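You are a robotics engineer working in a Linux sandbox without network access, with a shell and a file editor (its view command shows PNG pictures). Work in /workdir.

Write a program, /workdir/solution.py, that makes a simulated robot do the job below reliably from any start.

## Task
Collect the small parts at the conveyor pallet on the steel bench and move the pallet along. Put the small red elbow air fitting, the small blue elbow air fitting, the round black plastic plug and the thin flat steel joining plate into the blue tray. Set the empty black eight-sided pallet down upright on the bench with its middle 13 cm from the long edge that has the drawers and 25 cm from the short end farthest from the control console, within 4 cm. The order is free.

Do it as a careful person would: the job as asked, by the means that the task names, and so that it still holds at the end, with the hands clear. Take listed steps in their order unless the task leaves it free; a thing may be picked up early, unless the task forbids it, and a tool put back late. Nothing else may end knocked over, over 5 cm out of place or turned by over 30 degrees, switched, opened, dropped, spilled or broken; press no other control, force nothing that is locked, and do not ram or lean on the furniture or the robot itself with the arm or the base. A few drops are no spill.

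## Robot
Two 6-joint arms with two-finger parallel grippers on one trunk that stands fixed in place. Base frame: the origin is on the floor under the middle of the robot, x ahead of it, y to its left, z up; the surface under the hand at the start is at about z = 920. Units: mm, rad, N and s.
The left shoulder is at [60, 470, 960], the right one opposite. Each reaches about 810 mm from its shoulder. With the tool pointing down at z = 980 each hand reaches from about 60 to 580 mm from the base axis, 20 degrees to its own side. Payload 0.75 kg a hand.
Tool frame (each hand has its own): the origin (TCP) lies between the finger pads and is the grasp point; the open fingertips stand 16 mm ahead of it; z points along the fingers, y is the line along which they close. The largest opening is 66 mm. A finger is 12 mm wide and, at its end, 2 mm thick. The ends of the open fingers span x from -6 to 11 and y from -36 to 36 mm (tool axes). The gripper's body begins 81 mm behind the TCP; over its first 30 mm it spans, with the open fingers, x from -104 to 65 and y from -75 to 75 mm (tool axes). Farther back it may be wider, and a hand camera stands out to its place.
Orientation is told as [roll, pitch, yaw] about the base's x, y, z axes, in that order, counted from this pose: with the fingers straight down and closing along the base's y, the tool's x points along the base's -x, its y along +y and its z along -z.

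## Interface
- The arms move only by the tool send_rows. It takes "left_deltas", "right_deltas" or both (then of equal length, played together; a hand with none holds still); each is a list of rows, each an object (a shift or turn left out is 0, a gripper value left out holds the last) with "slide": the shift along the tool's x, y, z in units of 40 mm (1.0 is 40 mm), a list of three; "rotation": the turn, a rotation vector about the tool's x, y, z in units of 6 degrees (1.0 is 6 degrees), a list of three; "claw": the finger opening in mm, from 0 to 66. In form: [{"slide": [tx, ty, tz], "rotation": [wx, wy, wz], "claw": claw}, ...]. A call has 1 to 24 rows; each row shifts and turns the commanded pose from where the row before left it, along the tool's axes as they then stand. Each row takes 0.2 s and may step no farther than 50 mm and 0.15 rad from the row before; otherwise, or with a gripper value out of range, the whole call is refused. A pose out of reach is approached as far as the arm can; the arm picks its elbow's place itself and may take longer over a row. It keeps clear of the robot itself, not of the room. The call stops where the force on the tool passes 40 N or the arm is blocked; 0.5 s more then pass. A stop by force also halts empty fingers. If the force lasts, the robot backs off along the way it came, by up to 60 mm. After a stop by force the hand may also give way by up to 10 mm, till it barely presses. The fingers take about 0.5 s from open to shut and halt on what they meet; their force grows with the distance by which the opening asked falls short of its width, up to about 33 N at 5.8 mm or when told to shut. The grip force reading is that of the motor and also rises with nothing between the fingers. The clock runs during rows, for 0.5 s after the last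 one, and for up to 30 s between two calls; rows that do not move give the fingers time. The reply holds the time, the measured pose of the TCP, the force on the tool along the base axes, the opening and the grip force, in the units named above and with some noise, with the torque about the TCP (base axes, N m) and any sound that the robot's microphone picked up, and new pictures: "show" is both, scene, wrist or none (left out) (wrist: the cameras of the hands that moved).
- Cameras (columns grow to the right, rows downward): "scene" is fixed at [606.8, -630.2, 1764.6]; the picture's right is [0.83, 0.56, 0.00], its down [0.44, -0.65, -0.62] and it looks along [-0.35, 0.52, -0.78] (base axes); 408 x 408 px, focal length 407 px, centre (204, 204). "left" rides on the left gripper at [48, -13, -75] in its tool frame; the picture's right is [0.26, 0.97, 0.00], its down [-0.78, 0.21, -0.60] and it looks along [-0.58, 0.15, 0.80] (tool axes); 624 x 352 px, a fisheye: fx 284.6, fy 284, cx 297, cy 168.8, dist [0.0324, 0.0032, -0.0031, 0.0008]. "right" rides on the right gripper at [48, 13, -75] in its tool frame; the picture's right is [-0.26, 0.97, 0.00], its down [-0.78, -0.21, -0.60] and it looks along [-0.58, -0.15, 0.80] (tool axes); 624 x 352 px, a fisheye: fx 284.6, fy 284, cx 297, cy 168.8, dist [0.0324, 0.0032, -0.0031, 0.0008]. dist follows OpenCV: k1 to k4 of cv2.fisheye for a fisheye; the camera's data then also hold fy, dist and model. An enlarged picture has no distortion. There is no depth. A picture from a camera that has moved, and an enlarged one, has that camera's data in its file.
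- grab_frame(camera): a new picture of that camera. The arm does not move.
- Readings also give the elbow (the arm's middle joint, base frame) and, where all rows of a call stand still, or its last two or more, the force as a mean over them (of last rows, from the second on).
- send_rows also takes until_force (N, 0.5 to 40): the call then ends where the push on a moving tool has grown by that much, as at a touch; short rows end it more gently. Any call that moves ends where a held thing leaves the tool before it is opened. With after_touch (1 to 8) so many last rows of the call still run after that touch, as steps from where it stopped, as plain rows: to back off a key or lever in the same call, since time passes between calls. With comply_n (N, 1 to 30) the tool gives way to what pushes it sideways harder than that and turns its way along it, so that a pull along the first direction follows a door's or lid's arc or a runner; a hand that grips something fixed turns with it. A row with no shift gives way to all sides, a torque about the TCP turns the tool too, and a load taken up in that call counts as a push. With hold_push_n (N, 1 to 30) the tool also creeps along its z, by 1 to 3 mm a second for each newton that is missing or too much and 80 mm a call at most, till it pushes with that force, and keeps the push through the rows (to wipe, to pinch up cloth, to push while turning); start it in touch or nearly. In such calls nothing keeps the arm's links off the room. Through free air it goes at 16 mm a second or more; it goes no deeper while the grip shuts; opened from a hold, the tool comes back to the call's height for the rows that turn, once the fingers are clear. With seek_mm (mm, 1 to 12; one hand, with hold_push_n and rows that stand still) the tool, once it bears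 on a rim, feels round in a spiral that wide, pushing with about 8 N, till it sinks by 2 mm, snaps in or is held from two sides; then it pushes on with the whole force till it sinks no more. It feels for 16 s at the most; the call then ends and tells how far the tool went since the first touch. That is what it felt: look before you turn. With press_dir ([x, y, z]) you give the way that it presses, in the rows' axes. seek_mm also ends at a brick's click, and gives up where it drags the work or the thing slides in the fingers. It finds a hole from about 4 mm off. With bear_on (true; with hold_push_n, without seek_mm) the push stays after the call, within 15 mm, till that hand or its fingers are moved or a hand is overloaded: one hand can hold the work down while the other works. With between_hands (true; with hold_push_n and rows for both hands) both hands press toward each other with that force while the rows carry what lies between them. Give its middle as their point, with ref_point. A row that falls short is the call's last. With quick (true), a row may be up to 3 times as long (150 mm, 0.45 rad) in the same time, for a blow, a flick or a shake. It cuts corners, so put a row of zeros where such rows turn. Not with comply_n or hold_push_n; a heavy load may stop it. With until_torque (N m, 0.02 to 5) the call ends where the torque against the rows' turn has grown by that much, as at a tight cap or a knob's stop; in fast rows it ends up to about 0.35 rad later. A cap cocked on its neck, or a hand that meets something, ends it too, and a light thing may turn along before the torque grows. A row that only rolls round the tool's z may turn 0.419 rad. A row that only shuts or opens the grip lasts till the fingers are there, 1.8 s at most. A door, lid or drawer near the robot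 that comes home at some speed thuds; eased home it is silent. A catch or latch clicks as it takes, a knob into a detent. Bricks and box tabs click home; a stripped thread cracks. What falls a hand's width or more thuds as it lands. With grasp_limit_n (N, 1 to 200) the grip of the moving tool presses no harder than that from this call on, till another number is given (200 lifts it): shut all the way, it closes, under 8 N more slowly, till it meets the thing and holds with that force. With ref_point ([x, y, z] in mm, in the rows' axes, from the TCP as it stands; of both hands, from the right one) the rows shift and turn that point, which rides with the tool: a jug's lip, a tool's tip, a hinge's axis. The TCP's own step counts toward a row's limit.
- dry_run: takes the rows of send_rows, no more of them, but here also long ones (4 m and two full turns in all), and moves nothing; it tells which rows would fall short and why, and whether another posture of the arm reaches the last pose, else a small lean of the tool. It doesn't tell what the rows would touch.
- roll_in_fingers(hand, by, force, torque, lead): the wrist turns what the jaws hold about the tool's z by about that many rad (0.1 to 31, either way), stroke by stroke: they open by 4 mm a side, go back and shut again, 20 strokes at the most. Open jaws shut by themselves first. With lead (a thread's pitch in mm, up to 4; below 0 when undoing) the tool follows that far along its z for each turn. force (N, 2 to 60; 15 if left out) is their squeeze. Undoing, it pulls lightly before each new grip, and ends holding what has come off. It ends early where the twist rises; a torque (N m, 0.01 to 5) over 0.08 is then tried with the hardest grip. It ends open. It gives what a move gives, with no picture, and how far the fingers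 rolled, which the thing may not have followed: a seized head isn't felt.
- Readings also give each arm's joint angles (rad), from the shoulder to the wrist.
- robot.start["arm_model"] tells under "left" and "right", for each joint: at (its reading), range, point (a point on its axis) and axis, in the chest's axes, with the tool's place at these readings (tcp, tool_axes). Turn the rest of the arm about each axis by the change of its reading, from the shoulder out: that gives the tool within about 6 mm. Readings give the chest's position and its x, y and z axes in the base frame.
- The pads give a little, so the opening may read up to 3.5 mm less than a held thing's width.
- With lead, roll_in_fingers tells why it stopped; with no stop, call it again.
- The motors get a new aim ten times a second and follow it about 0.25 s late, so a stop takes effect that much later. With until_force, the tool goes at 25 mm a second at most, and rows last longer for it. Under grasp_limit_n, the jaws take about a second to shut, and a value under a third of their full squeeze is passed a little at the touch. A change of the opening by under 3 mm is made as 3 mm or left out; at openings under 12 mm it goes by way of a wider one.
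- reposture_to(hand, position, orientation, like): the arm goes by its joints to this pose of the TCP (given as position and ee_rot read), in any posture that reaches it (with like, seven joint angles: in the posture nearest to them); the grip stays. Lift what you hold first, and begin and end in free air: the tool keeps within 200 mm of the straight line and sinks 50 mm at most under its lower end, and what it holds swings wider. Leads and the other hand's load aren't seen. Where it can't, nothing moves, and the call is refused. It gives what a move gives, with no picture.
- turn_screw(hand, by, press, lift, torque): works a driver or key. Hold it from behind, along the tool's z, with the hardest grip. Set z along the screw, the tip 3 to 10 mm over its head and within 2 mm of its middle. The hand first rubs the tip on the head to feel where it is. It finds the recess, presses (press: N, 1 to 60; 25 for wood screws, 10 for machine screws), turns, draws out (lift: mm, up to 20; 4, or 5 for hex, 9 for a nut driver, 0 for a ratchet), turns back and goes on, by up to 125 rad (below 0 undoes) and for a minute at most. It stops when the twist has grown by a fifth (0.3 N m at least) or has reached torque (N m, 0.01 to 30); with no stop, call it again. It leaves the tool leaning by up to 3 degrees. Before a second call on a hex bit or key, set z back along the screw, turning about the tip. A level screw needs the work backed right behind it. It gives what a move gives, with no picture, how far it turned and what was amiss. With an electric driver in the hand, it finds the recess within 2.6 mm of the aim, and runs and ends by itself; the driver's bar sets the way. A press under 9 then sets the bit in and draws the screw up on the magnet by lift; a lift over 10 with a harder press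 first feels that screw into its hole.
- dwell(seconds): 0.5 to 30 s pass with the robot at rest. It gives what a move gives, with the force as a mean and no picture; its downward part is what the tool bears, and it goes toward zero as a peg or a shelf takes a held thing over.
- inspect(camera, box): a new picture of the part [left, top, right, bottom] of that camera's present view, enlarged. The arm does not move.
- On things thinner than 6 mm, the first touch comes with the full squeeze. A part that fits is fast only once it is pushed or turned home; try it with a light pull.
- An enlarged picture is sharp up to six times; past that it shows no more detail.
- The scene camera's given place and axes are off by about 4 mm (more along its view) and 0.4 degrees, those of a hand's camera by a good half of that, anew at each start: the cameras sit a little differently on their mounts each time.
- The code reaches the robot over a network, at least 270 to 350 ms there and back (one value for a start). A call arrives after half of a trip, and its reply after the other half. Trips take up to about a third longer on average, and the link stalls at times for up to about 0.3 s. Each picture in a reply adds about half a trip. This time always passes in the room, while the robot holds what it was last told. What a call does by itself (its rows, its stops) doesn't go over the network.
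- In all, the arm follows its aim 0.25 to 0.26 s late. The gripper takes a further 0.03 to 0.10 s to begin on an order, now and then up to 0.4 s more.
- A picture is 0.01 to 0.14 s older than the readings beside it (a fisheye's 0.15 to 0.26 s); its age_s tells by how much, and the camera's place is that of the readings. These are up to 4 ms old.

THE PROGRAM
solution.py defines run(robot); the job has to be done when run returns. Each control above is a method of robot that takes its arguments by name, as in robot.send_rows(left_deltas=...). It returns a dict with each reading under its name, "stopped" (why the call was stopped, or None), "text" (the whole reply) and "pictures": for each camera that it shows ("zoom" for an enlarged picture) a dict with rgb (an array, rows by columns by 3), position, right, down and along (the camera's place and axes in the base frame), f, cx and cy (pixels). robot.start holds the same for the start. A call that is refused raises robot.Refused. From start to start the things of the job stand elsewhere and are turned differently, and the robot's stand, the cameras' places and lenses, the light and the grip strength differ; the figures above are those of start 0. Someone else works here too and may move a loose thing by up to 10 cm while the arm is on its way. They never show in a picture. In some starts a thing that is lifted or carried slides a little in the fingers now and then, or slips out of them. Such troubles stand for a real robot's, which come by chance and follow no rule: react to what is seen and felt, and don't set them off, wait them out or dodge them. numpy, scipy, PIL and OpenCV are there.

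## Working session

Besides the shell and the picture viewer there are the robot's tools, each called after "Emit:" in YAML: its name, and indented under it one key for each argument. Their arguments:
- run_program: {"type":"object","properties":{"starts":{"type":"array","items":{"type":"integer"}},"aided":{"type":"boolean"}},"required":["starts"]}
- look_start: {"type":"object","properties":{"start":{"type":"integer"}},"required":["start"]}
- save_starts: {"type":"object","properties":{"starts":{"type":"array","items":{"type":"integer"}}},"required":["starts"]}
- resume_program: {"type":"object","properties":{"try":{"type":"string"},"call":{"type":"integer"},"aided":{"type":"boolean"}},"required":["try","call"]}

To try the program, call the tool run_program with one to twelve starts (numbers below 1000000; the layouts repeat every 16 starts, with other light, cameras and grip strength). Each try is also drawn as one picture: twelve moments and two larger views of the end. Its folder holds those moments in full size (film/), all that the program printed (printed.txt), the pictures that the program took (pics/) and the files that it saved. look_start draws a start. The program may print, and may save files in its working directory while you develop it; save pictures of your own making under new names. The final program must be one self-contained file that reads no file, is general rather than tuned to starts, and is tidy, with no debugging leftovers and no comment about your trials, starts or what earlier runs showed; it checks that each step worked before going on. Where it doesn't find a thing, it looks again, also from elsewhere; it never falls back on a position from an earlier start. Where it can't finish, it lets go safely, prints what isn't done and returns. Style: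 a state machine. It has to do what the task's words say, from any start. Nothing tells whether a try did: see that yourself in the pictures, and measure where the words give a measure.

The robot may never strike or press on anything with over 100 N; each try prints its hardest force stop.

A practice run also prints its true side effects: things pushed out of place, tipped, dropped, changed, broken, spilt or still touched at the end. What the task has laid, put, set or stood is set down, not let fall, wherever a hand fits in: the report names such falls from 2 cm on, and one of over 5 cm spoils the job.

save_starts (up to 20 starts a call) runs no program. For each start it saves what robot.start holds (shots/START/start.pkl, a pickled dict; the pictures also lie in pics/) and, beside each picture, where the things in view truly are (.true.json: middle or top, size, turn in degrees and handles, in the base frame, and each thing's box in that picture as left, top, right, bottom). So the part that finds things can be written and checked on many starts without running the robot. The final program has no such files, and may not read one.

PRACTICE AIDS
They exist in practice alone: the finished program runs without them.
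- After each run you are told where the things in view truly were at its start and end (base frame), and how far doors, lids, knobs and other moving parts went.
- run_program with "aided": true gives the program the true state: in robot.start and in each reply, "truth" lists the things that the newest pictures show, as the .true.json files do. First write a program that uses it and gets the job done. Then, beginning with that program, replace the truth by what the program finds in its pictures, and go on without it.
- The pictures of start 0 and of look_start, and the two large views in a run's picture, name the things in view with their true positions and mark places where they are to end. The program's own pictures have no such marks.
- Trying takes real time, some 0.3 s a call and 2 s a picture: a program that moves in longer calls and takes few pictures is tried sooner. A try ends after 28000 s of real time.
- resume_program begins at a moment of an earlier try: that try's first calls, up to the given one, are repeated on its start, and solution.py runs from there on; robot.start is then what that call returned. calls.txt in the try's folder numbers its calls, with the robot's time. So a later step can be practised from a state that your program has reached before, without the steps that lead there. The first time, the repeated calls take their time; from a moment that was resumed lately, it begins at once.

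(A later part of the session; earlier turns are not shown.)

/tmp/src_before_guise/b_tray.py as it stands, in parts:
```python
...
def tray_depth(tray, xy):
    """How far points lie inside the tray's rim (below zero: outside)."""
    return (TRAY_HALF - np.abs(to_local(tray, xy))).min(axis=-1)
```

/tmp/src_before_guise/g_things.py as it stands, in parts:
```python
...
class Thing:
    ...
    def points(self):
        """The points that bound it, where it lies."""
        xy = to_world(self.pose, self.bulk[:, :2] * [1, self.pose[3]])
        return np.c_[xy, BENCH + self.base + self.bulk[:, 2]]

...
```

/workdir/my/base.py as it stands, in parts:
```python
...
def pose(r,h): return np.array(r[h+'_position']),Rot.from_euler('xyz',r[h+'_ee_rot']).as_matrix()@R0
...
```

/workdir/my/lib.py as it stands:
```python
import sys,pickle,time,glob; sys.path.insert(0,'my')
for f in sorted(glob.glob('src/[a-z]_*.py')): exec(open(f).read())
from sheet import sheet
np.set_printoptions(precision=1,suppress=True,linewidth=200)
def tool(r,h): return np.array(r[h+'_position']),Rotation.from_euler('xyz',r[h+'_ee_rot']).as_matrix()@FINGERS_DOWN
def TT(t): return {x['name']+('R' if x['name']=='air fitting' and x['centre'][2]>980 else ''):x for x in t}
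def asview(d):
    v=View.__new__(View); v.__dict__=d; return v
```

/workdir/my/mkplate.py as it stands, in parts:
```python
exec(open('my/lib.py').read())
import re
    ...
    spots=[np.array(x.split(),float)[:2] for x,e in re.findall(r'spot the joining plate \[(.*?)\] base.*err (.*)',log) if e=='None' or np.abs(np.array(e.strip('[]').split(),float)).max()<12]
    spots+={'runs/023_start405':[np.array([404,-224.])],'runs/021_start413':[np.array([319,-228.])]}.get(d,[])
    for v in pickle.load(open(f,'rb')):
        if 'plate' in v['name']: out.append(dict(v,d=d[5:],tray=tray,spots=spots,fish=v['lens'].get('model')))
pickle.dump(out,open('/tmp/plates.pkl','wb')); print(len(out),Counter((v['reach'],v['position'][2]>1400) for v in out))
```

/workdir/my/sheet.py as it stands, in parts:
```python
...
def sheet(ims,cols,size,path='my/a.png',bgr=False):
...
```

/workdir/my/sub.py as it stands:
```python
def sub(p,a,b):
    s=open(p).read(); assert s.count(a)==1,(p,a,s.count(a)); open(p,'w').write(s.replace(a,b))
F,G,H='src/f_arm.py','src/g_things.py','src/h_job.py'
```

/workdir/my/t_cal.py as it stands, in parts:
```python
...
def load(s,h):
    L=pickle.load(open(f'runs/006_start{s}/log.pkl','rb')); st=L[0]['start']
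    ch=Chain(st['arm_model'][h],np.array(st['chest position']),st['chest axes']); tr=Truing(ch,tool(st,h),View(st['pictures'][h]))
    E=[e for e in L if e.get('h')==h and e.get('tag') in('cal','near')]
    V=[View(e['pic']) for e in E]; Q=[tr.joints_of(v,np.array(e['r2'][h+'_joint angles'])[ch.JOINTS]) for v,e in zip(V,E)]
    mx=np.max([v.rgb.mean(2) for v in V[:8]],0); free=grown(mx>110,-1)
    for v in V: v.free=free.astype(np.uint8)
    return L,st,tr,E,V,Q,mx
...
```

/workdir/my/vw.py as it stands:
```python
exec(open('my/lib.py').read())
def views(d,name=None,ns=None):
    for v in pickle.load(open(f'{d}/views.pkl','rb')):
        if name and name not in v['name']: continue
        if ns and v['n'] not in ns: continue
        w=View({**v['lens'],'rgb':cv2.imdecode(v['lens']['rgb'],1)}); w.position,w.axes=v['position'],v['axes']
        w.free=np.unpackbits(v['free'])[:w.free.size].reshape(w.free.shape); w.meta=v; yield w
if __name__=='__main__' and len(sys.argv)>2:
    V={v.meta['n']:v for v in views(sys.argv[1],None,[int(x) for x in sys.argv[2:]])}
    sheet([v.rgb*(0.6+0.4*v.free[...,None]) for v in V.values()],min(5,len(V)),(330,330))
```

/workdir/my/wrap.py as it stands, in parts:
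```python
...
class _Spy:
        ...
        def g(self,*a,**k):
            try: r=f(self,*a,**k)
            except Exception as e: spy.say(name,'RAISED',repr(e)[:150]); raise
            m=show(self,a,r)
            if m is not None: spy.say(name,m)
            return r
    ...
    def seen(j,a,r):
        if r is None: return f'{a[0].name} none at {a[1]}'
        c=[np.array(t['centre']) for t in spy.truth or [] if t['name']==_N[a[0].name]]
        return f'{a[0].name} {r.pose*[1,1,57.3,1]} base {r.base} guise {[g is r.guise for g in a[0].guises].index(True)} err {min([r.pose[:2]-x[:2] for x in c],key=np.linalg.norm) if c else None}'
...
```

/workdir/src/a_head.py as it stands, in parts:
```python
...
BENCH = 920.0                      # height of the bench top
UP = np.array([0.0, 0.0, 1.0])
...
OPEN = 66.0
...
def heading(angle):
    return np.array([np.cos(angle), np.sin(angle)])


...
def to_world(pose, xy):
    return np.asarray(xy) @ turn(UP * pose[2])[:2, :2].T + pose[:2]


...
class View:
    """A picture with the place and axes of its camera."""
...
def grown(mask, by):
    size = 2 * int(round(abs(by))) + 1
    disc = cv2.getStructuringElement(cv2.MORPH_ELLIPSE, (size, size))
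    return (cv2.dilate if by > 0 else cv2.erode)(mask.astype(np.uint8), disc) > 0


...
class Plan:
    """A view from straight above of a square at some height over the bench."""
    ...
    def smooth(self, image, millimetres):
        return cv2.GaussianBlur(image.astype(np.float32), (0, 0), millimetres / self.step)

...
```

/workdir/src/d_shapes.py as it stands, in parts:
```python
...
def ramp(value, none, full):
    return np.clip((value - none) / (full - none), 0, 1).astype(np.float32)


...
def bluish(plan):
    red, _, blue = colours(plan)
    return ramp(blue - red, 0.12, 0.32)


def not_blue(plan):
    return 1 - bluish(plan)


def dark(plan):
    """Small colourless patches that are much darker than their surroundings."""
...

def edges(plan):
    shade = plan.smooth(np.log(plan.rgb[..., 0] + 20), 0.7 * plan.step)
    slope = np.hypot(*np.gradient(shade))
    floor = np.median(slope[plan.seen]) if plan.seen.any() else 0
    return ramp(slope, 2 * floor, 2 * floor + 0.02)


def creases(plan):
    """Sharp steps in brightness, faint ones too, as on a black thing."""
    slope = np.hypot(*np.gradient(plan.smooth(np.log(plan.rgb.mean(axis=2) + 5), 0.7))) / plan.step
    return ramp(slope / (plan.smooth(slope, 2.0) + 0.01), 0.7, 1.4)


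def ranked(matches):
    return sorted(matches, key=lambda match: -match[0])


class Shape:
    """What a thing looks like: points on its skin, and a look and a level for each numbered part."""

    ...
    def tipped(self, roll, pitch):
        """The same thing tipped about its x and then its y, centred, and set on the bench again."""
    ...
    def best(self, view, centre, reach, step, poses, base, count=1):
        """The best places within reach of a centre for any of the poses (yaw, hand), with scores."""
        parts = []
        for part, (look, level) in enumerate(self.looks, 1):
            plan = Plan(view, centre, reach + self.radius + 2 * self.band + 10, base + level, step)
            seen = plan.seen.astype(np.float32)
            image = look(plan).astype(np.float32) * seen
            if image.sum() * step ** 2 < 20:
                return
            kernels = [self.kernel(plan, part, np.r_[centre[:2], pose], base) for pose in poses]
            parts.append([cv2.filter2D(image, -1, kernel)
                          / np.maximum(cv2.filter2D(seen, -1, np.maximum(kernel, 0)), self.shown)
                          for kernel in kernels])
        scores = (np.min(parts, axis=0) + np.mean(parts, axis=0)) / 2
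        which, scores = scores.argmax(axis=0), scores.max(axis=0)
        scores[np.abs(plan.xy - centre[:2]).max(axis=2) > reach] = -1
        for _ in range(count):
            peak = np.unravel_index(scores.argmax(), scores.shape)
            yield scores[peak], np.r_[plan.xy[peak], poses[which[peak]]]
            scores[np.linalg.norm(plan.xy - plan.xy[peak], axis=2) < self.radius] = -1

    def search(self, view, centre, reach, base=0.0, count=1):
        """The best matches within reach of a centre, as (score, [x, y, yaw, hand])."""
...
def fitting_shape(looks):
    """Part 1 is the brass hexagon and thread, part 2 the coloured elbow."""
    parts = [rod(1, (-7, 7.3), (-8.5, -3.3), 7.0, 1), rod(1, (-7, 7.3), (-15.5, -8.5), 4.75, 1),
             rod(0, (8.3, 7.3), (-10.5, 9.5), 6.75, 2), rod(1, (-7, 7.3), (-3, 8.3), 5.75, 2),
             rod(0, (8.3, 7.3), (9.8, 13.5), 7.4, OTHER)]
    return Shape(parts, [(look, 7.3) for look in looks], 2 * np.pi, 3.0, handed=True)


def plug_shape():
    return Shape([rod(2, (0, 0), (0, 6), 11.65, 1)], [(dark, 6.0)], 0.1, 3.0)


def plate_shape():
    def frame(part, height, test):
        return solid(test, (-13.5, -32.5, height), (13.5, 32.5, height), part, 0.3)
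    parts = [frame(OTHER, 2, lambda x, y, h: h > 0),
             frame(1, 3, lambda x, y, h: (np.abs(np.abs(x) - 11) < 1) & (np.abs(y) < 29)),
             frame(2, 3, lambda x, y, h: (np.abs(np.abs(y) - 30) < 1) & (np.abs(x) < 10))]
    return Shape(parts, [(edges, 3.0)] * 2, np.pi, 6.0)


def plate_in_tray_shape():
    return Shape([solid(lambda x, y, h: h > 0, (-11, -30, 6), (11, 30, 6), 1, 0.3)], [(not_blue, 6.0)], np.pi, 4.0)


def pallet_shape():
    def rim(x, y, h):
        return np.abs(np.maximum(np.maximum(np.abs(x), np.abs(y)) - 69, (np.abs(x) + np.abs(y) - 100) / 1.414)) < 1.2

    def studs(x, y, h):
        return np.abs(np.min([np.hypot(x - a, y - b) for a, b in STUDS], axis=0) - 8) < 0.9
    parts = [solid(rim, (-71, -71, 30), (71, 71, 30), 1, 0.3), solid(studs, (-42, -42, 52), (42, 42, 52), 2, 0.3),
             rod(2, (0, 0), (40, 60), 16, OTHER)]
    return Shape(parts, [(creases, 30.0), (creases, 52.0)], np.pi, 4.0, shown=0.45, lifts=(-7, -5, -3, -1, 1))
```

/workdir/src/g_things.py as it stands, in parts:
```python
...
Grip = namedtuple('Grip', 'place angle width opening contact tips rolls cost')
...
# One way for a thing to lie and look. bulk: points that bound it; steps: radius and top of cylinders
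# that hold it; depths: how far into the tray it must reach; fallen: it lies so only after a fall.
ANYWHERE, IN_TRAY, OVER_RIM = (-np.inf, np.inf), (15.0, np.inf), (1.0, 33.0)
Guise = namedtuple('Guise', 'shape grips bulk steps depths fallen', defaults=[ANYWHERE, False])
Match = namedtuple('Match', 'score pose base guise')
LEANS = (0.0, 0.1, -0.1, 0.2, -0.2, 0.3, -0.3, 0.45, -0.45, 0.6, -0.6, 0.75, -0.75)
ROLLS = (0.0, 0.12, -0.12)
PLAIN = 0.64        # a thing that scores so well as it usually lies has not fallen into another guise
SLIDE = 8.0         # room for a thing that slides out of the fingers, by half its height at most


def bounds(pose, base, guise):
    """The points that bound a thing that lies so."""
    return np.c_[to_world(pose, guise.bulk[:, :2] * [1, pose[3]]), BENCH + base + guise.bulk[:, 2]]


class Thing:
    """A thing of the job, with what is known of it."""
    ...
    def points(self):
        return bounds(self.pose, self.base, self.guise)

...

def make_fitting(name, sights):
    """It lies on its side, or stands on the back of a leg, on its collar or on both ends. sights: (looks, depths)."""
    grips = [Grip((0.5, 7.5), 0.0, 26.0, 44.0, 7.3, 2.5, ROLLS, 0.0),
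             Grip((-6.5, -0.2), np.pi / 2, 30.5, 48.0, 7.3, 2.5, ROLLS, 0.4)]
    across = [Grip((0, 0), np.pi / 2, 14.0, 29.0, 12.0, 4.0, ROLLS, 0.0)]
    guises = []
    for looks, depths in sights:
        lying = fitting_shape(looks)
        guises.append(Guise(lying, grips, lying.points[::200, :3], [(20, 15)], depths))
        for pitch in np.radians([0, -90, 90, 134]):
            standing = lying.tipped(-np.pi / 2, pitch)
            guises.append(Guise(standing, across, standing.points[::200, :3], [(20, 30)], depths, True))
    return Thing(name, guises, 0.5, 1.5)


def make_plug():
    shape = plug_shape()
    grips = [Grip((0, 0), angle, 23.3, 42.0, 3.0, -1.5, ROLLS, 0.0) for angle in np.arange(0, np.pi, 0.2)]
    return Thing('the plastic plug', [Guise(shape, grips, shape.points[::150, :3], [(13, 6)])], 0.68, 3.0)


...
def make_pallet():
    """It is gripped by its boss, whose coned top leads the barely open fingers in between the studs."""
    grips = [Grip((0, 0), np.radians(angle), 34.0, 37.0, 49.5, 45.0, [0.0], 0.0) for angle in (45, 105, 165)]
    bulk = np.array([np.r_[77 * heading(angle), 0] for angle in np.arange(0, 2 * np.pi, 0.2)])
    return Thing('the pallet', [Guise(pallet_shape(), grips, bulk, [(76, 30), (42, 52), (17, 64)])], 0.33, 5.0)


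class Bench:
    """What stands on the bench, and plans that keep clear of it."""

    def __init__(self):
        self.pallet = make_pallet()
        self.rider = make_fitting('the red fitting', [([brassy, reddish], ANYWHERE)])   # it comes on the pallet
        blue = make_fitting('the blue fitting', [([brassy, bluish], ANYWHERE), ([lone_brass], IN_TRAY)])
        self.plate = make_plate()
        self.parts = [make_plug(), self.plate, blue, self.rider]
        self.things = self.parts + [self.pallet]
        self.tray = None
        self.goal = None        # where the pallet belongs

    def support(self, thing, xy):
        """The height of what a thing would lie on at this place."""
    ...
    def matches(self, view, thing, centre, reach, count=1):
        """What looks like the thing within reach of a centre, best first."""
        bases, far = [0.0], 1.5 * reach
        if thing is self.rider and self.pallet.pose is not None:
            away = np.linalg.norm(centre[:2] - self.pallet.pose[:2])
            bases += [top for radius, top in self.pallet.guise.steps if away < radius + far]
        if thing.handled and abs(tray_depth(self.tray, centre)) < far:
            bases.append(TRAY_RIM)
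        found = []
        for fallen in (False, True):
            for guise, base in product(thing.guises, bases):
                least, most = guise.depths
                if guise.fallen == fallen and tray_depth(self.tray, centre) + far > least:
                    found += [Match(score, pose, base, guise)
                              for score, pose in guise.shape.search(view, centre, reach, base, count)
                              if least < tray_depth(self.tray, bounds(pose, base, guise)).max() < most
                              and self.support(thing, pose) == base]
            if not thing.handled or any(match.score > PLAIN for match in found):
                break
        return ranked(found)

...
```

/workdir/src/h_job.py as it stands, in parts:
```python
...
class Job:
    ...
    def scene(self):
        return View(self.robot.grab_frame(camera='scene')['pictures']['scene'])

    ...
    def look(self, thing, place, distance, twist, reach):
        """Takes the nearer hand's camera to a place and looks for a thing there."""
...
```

```bash
cd /workdir; cp -r src /tmp/src_before_orient; cat > /tmp/e8.py <<'E'
exec(open('my/sub.py').read())
D='src/d_shapes.py'
sub(D,'''def edges(plan):
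    shade = plan.smooth(np.log(plan.rgb[..., 0] + 20), 0.7 * plan.step)
    slope = np.hypot(*np.gradient(shade))
    floor = np.median(slope[plan.seen]) if plan.seen.any() else 0
    return ramp(slope, 2 * floor, 2 * floor + 0.02)
''','''def edges(plan):
    """Edges that are not all blue, as complex numbers with twice the angle of their normal."""
    down, right = np.gradient(plan.smooth(np.log(plan.rgb[..., 0] + 20), 0.6 * plan.step))
    slope = plan.smooth(right ** 2 - down ** 2, 0.8) + 2j * plan.smooth(right * down, 0.8)
    size = np.sqrt(np.abs(slope)) + 1e-6
    floor = 2 * np.median(size[plan.seen]) if plan.seen.any() else 0
    return slope / size ** 2 * ramp(size, floor, floor + 0.015) * grown(not_blue(plan) > 0.5, 1.5 / plan.step)


def cross_edges(plan):
    return -edges(plan)


def facing(image, yaw):
    """Of a look with directions, what faces along a yaw. A plain look stays as it is."""
    if not np.iscomplexobj(image):
        return image
    return (np.abs(image) * ramp(np.cos(np.angle(image) - 2 * yaw), 0.7, 0.93)).astype(np.float32)
''')
sub(D,'''            image = look(plan).astype(np.float32) * seen
            if image.sum() * step ** 2 < 20:
                return
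''','''            image = look(plan) * seen
            if np.abs(image).sum() * step ** 2 < 20:
                return
''')
sub(D,'''            parts.append([cv2.filter2D(image, -1, kernel)
                          / np.maximum(cv2.filter2D(seen, -1, np.maximum(kernel, 0)), self.shown)
                          for kernel in kernels])''','''            parts.append([cv2.filter2D(facing(image, yaw), -1, kernel)
                          / np.maximum(cv2.filter2D(seen, -1, np.maximum(kernel, 0)), self.shown)
                          for (yaw, _), kernel in zip(poses, kernels)])''')
sub(D,"Shape(parts, [(edges, 3.0)] * 2, np.pi, 6.0)","Shape(parts, [(edges, 3.0), (cross_edges, 3.0)], np.pi, 6.0)")
E
python /tmp/e8.py; cat > my/t_pl.py <<'E'
exec(open('my/lib.py').read())
from multiprocessing import Pool
V=pickle.load(open('/tmp/plates.pkl','rb'))
def mk(v):
    w=View({**v['lens'],'rgb':cv2.imdecode(v['lens']['rgb'],1)}); w.position,w.axes=v['position'],v['axes']
    w.free=np.unpackbits(v['free'])[:w.free.size].reshape(w.free.shape); return w
if len(sys.argv)>2: exec(open(sys.argv[2]).read())
b=Bench(); t=b.plate
t.guises=[g for g in t.guises if g.depths!=IN_TRAY]
def job(i):
    v=V[i]; w=mk(v); b.tray=v['tray']; t.handled=v['d']>'021'
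    r=b.matches(w,t,v['centre'],v['reach'],2); out=[]
    for m in r[:3]:
        true=any(np.linalg.norm(m.pose[:2]-s)<12 for s in v['spots'])
        if tray_depth(b.tray,m.pose)>15 and true: return []
        out.append((true,float(m.score),v['d'],v['n'],v['reach'],[g is m.guise for g in t.guises].index(True),m.base,(m.pose*[1,1,57.3,1]).round()[:3].tolist(),Plan(w,m.pose,45,3,0.6).rgb))
    T=[o for o in out if o[0]][:1]; return T+[o for o in out if not o[0]][:1]
step=int(sys.argv[1]); cv2.setNumThreads(1)
idx=[i for i,v in enumerate(V) if i%step==0 or (v['d'] in('023_start405','023_start413','021_start413') and np.abs(v['centre']-[350,-220]).max()<80 and i%2==0)]
with Pool(2) as p: R=sum(p.map(job,idx,4),[])
T=sorted([r for r in R if r[0] and r[4]<100],key=lambda r:r[1]); Fa=sorted([r for r in R if not r[0]],key=lambda r:-r[1])
print(len(idx),'true',len(T),np.percentile([r[1] for r in T],[0,5,25,50,90]).round(2).tolist(),'false',len(Fa),np.percentile([r[1] for r in Fa],[100,95,75,50]).round(2).tolist())
for r in T[:10]+Fa[:10]: print('%.2f'%r[1],*r[2:8])
sheet([r[8] for r in T[:10]+Fa[:10]],10,(150,150))
E
time python my/t_pl.py 4
```

```text
149 true 67 [0.54, 0.68, 0.84, 0.86, 0.91] false 113 [0.95, 0.47, 0.43, 0.36]
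0.54 023_start405 196 75 0 0.0 [406.0, -223.0, 94.0]
0.57 012_start200 171 75 0 0.0 [512.0, -317.0, 106.0]
0.59 023_start405 345 75 0 0.0 [403.0, -223.0, 92.0]
0.66 023_start405 223 75 0 0.0 [403.0, -223.0, 92.0]
0.72 021_start416 440 40 0 0.0 [439.0, -268.0, 82.0]
0.79 022_start1263 247 40 0 0.0 [422.0, -175.0, 113.0]
0.80 023_start413 409 75 1 0.0 [333.0, -228.0, 312.0]
0.81 023_start413 417 75 1 0.0 [333.0, -229.0, 312.0]
0.82 013_start404 159 75 0 0.0 [416.0, -358.0, 90.0]
0.82 011_start117 156 75 0 0.0 [363.0, -321.0, 45.0]
0.95 010_start15 390 75 0 0.0 [415.0, -94.0, 137.0]
0.54 013_start403 169 75 0 0.0 [287.0, -396.0, 2.0]
0.52 011_start100 178 75 0 0.0 [365.0, -258.0, 96.0]
0.50 023_start405 332 75 0 0.0 [580.0, -148.0, 0.0]
0.48 021_start413 338 110 2 0.0 [582.0, -171.0, 96.0]
0.47 018_start410 169 75 0 0.0 [241.0, -325.0, 4.0]
0.47 023_start405 389 110 0 22.0 [565.0, -40.0, 0.0]
0.46 023_start405 373 110 2 0.0 [574.0, -165.0, 88.0]
0.46 021_start413 488 110 0 0.0 [619.0, -27.0, 0.0]
0.45 010_start13 419 110 0 0.0 [267.0, -502.0, 0.0]
real	2m28.076s
user	4m42.014s
sys	0m1.164s
```

View /workdir/my/a.png

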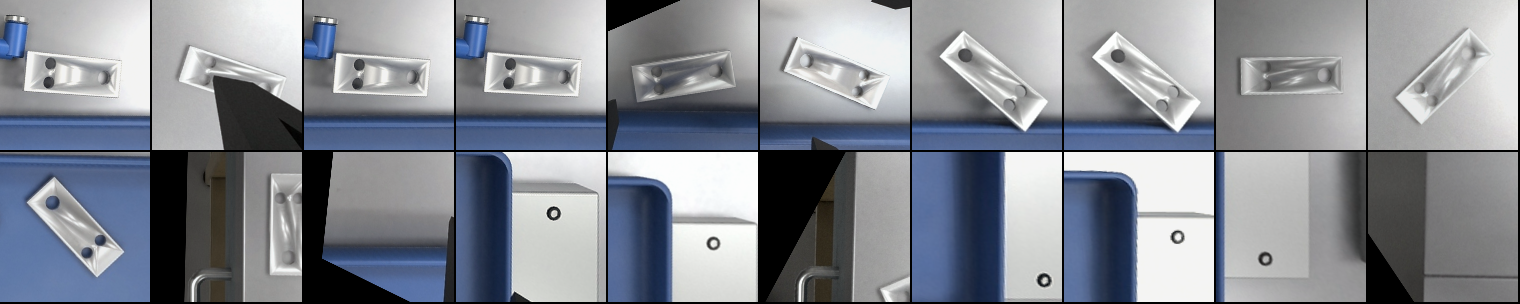

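```bash
cd /workdir; python - <<'E'
import json,glob
from collections import Counter
c=Counter()
for f in glob.glob('shots/*/pics/*scene.true.json')+glob.glob('shots/*/*scene.true.json'):
    j=json.load(open(f)); j=j if isinstance(j,list) else j.get('things',j)
    for t in j:
        if t['name'] in('joining plate','plastic plug','air fitting'): c[(t['name'],str(t.get('size')))]+=1
print(c)
E
cat > /tmp/v.py <<'E'
exec(open('my/vw.py').read().split("if __name__")[0])
b=Bench(); t=b.plate; ims=[]
for d,ns,c in (('runs/023_start405',[117,169],(361,-315)),('runs/023_start405',[196,207],(405,-224))):
    for w in views(d,'plate',ns):
        sh=t.guises[0].shape; sc,pose=sh.search(w,np.array(c,float),20)[0]; print(sc,pose)
        p=Plan(w,pose,40,3,0.2); im=p.rgb.copy()
        pts=((to_world(pose,[[-11,-30],[11,-30],[11,30],[-11,30]])-p.corner)/0.2).astype(np.int32); cv2.polylines(im,[pts],True,(255,0,0),1); ims.append(im)
sheet(ims,4,(400,400))
E
python /tmp/v.py
```

```text
Counter({('air fitting', '[27.0, 31.0, 15.0]'): 32, ('plastic plug', '[24.0, 24.0, 6.0]'): 16, ('joining plate', '[23.0, 62.0, 3.0]'): 16})
0.84408295 [ 362.4 -316.6    0.8    1. ]
0.90076524 [ 361.9 -313.6    0.8    1. ]
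0.538241 [ 405.4 -223.6    1.6    1. ]
0.6382557 [ 404.4 -223.6    1.6    1. ]
```

View /workdir/my/a.png

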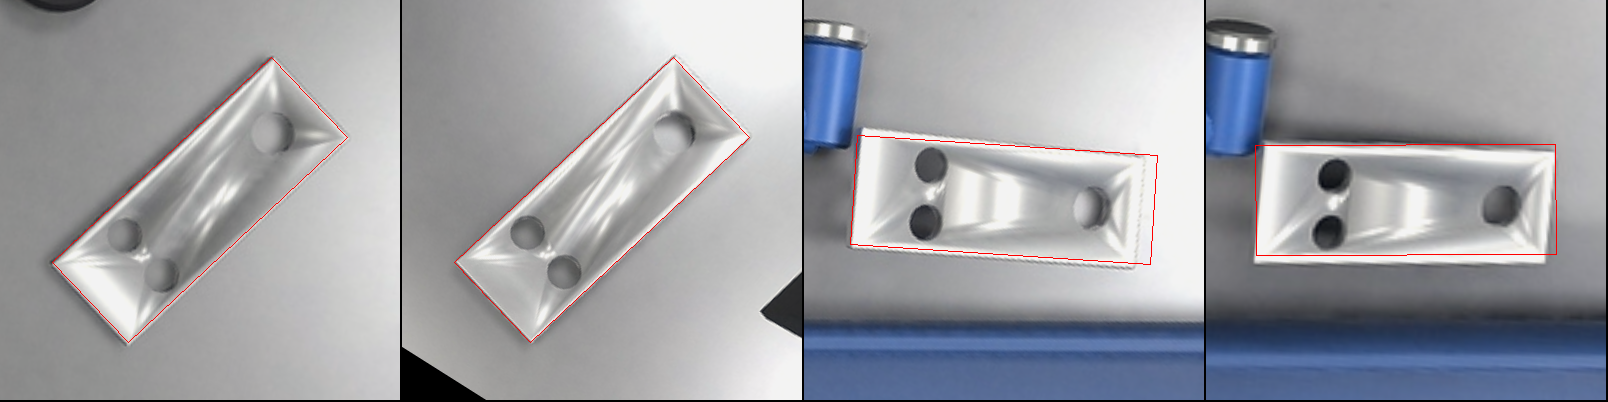

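```bash
cd /workdir; cat > /tmp/e9.py <<'E'
exec(open('my/sub.py').read())
D='src/d_shapes.py'
s=open(D).read(); a=s.index('def plate_in_tray_shape'); b=s.index('def pallet_shape'); open(D,'w').write(s[:a]+s[b:])
sub(D,'''def not_blue(plan):
    return 1 - bluish(plan)


''','')
sub(D,"grown(not_blue(plan) > 0.5, 1.5 / plan.step)","grown(bluish(plan) < 0.5, 1.5 / plan.step)")
sub(G,'''# that hold it; depths: how far into the tray it must reach; fallen: it lies so only after a fall.
ANYWHERE, IN_TRAY, OVER_RIM = (-np.inf, np.inf), (15.0, np.inf), (1.0, 33.0)
Guise = namedtuple('Guise', 'shape grips bulk steps depths fallen', defaults=[ANYWHERE, False])
''','''# that hold it; fallen: it lies so only after a fall; in_tray: it looks so only in the tray.
Guise = namedtuple('Guise', 'shape grips bulk steps fallen in_tray', defaults=[False, False])
''')
sub(G,'''PLAIN = 0.64        # a thing that scores so well as it usually lies has not fallen into another guise
''','')
sub(G,'''def bounds(pose, base, guise):
    """The points that bound a thing that lies so."""
    return np.c_[to_world(pose, guise.bulk[:, :2] * [1, pose[3]]), BENCH + base + guise.bulk[:, 2]]


''','')
sub(G,'''        return bounds(self.pose, self.base, self.guise)''','''        """The points that bound it, where it lies."""
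        bulk = self.guise.bulk
        return np.c_[to_world(self.pose, bulk[:, :2] * [1, self.pose[3]]), BENCH + self.base + bulk[:, 2]]''')
s=open(G).read()
a=s.index('def make_fitting('); b=s.index('def make_plug(')
s=s[:a]+'''def fitting_guises(looks, in_tray=False):
    """A fitting lies on its side, or stands on the back of either leg, on its collar or on both ends."""
    lying = fitting_shape(looks)
    grips = [Grip((0.5, 7.5), 0.0, 26.0, 44.0, 7.3, 2.5, ROLLS, 0.0),
             Grip((-6.5, -0.2), np.pi / 2, 30.5, 48.0, 7.3, 2.5, ROLLS, 0.4)]
    guises = [Guise(lying, grips, lying.points[::200, :3], [(20, 15)], False, in_tray)]
    grips = [Grip((0, 0), np.pi / 2, 14.0, 29.0, 12.0, 4.0, ROLLS, 0.0)]
    for pitch in np.radians([0, -90, 90, 134]):
        standing = lying.tipped(-np.pi / 2, pitch)
        guises.append(Guise(standing, grips, standing.points[::200, :3], [(20, 30)], True, in_tray))
    return guises


'''+s[b:]
a=s.index('def make_plug('); b=s.index('class Bench:')
s=s[:a]+'''def plug_guises():
    shape = plug_shape()
    grips = [Grip((0, 0), angle, 23.3, 42.0, 3.0, -1.5, ROLLS, 0.0) for angle in np.arange(0, np.pi, 0.2)]
    return [Guise(shape, grips, shape.points[::150, :3], [(13, 6)])]


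def plate_guises():
    """The plate lies flat, or leans on something."""
    flat = plate_shape()
    grips = [Grip((0, along), 0.0, 22.0, 40.0, 2.0, -3.0, [0.0], abs(along) / 8) for along in (0, -16, 16)]
    grips.append(Grip((0, 0), np.pi / 2, 60.0, OPEN, 2.0, -3.0, [0.0], 5.0))
    guises = [Guise(flat, grips, flat.points[::150, :3] * [1, 1, 0], [(32, 3)])]
    for tilt in (0.22, 0.38, 0.54):
        leaning = flat.tipped(tilt, 0.0)
        grips = [Grip((0, along), 0.0, 22.0, 40.0, 2 + (30 + along) * tilt, 0.0, [0.0], -along / 12)
                 for along in (-4, -10, -16)]
        guises.append(Guise(leaning, grips, leaning.points[::150, :3] - 2 * UP, [(32, 3 + 60 * tilt)], True))
    return guises


def pallet_guises():
    """The pallet is gripped by its boss, whose coned top leads the barely open fingers in between the studs."""
    grips = [Grip((0, 0), np.radians(angle), 34.0, 37.0, 49.5, 45.0, [0.0], 0.0) for angle in (45, 105, 165)]
    bulk = np.array([np.r_[77 * heading(angle), 0] for angle in np.arange(0, 2 * np.pi, 0.2)])
    return [Guise(pallet_shape(), grips, bulk, [(76, 30), (42, 52), (17, 64)])]


'''+s[b:]
a=s.index('        self.pallet = make_pallet()'); b=s.index('        self.things = ')
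s=s[:a]+'''        plug = Thing('the plastic plug', plug_guises(), 0.68, 3.0)
        blue = Thing('the blue fitting', fitting_guises([brassy, bluish]) + fitting_guises([lone_brass], True), 0.5, 1.5)
        self.plate = Thing('the joining plate', plate_guises(), 0.6, 4.0)
        self.rider = Thing('the red fitting', fitting_guises([brassy, reddish]), 0.5, 1.5)  # it comes on the pallet
        self.pallet = Thing('the pallet', pallet_guises(), 0.33, 5.0)
        self.parts = [plug, self.plate, blue, self.rider]
'''+s[b:]
open(G,'w').write(s)
sub(G,'''                least, most = guise.depths
                if guise.fallen == fallen and tray_depth(self.tray, centre) + far > least:
                    found += [Match(score, pose, base, guise)
                              for score, pose in guise.shape.search(view, centre, reach, base, count)
                              if least < tray_depth(self.tray, bounds(pose, base, guise)).max() < most
                              and self.support(thing, pose) == base]
            if not thing.handled or any(match.score > PLAIN for match in found):''','''                least = 0.0 if guise.in_tray else -np.inf
                if guise.fallen == fallen and tray_depth(self.tray, centre) + far > least:
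                    found += [Match(score, pose, base, guise)
                              for score, pose in guise.shape.search(view, centre, reach, base, count)
                              if tray_depth(self.tray, pose) > least and self.support(thing, pose) == base]
            if not thing.handled or any(match.score > 1.28 * thing.sure for match in found):''')
sub(G,'"""What looks like the thing within reach of a centre, best first."""','"""What looks like the thing within reach of a centre, best first. The usual guises are tried first."""')
sub('my/t_pl.py',"t.guises=[g for g in t.guises if g.depths!=IN_TRAY]\n","")
sub('my/t_pl.py',"        if tray_depth(b.tray,m.pose)>15 and true: return []\n","")
E
python /tmp/e9.py; awk 'length>120' src/*.py; time python my/t_pl.py 3; cat my/t_scene.py
```

```text
        blue = Thing('the blue fitting', fitting_guises([brassy, bluish]) + fitting_guises([lone_brass], True), 0.5, 1.5)
198 true 125 [0.53, 0.78, 0.85, 0.89, 0.95] false 168 [0.97, 0.5, 0.41, 0.29]
0.53 023_start413 423 40 0 0.0 [334.0, -227.0, 129.0]
0.57 012_start200 171 75 0 0.0 [512.0, -317.0, 106.0]
0.63 010_start2 161 75 0 0.0 [328.0, -280.0, 86.0]
0.76 022_start1178 248 40 0 0.0 [297.0, -170.0, 2.0]
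0.77 021_start416 431 75 0 0.0 [440.0, -267.0, 80.0]
0.78 023_start416 260 75 0 0.0 [419.0, -219.0, 139.0]
0.78 018_start401 180 40 0 0.0 [482.0, -299.0, 100.0]
0.80 021_start412 245 75 0 0.0 [409.0, -166.0, 78.0]
0.81 023_start413 409 75 2 0.0 [333.0, -229.0, 312.0]
0.81 023_start405 196 75 1 0.0 [402.0, -224.0, 96.0]
0.97 011_start30 156 40 0 0.0 [379.0, -281.0, 39.0]
0.95 010_start15 390 75 0 0.0 [415.0, -94.0, 137.0]
0.62 023_start416 218 130 3 0.0 [378.0, -372.0, 234.0]
0.55 023_start405 396 110 1 0.0 [590.0, -165.0, 96.0]
0.55 023_start413 303 110 1 0.0 [597.0, -168.0, 98.0]
0.54 010_start13 210 130 0 0.0 [228.0, -160.0, 0.0]
0.52 011_start100 178 75 0 0.0 [365.0, -258.0, 96.0]
0.51 010_start13 351 130 0 0.0 [275.0, 42.0, 90.0]
0.50 023_start405 421 110 3 0.0 [571.0, -437.0, 266.0]
0.50 023_start405 227 75 0 0.0 [580.0, -148.0, 0.0]
exec(open('my/lib.py').read())
S={'air fitting':(fitting_shape(bluish),0),'air fittingR':(fitting_shape(reddish),64),'plastic plug':(plug_shape(),0),'joining plate':(plate_shape(),0),'conveyor pallet':(pallet_shape(),0)}
for n in sys.argv[1:] or S:
  sh,base=S[n]; print(n); t=time.time()
  for s in (17,22,24,30,36,43):
    L=pickle.load(open(f'runs/006_start{s}/log.pkl','rb')); E=[e for e in L if e.get('tag')=='tile']; T=TT(L[0]['start']['truth'])
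    for e in E: T.update(TT(e['T']))
    P=np.array(T[n]['centre'][:2]); R=[]
    for e,c in zip(E,([380,-400],[380,-220],[560,-400],[560,-220],T['conveyor pallet']['centre'][:2])):
        R+=sh.search(View(e['pic']),np.array(c,float),130,base,2)
    good=[r for r in R if np.hypot(*(r[1][:2]-P))<20]; bad=[r for r in R if np.hypot(*(r[1][:2]-P))>=20]
    g=max(good,key=lambda r:r[0]) if good else None; b=max(bad,key=lambda r:r[0]) if bad else None
    print(s,g and ('%.2f'%g[0],g[1][:2]-P,round(np.degrees(wrap(g[1][2]-np.radians(T[n]['yaw']),sh.period)))),'bad',b and ('%.2f'%b[0],b[1][:2]))
  print('%.1fs'%(time.time()-t))
real	5m2.908s
user	9m58.687s
sys	0m2.470s
```

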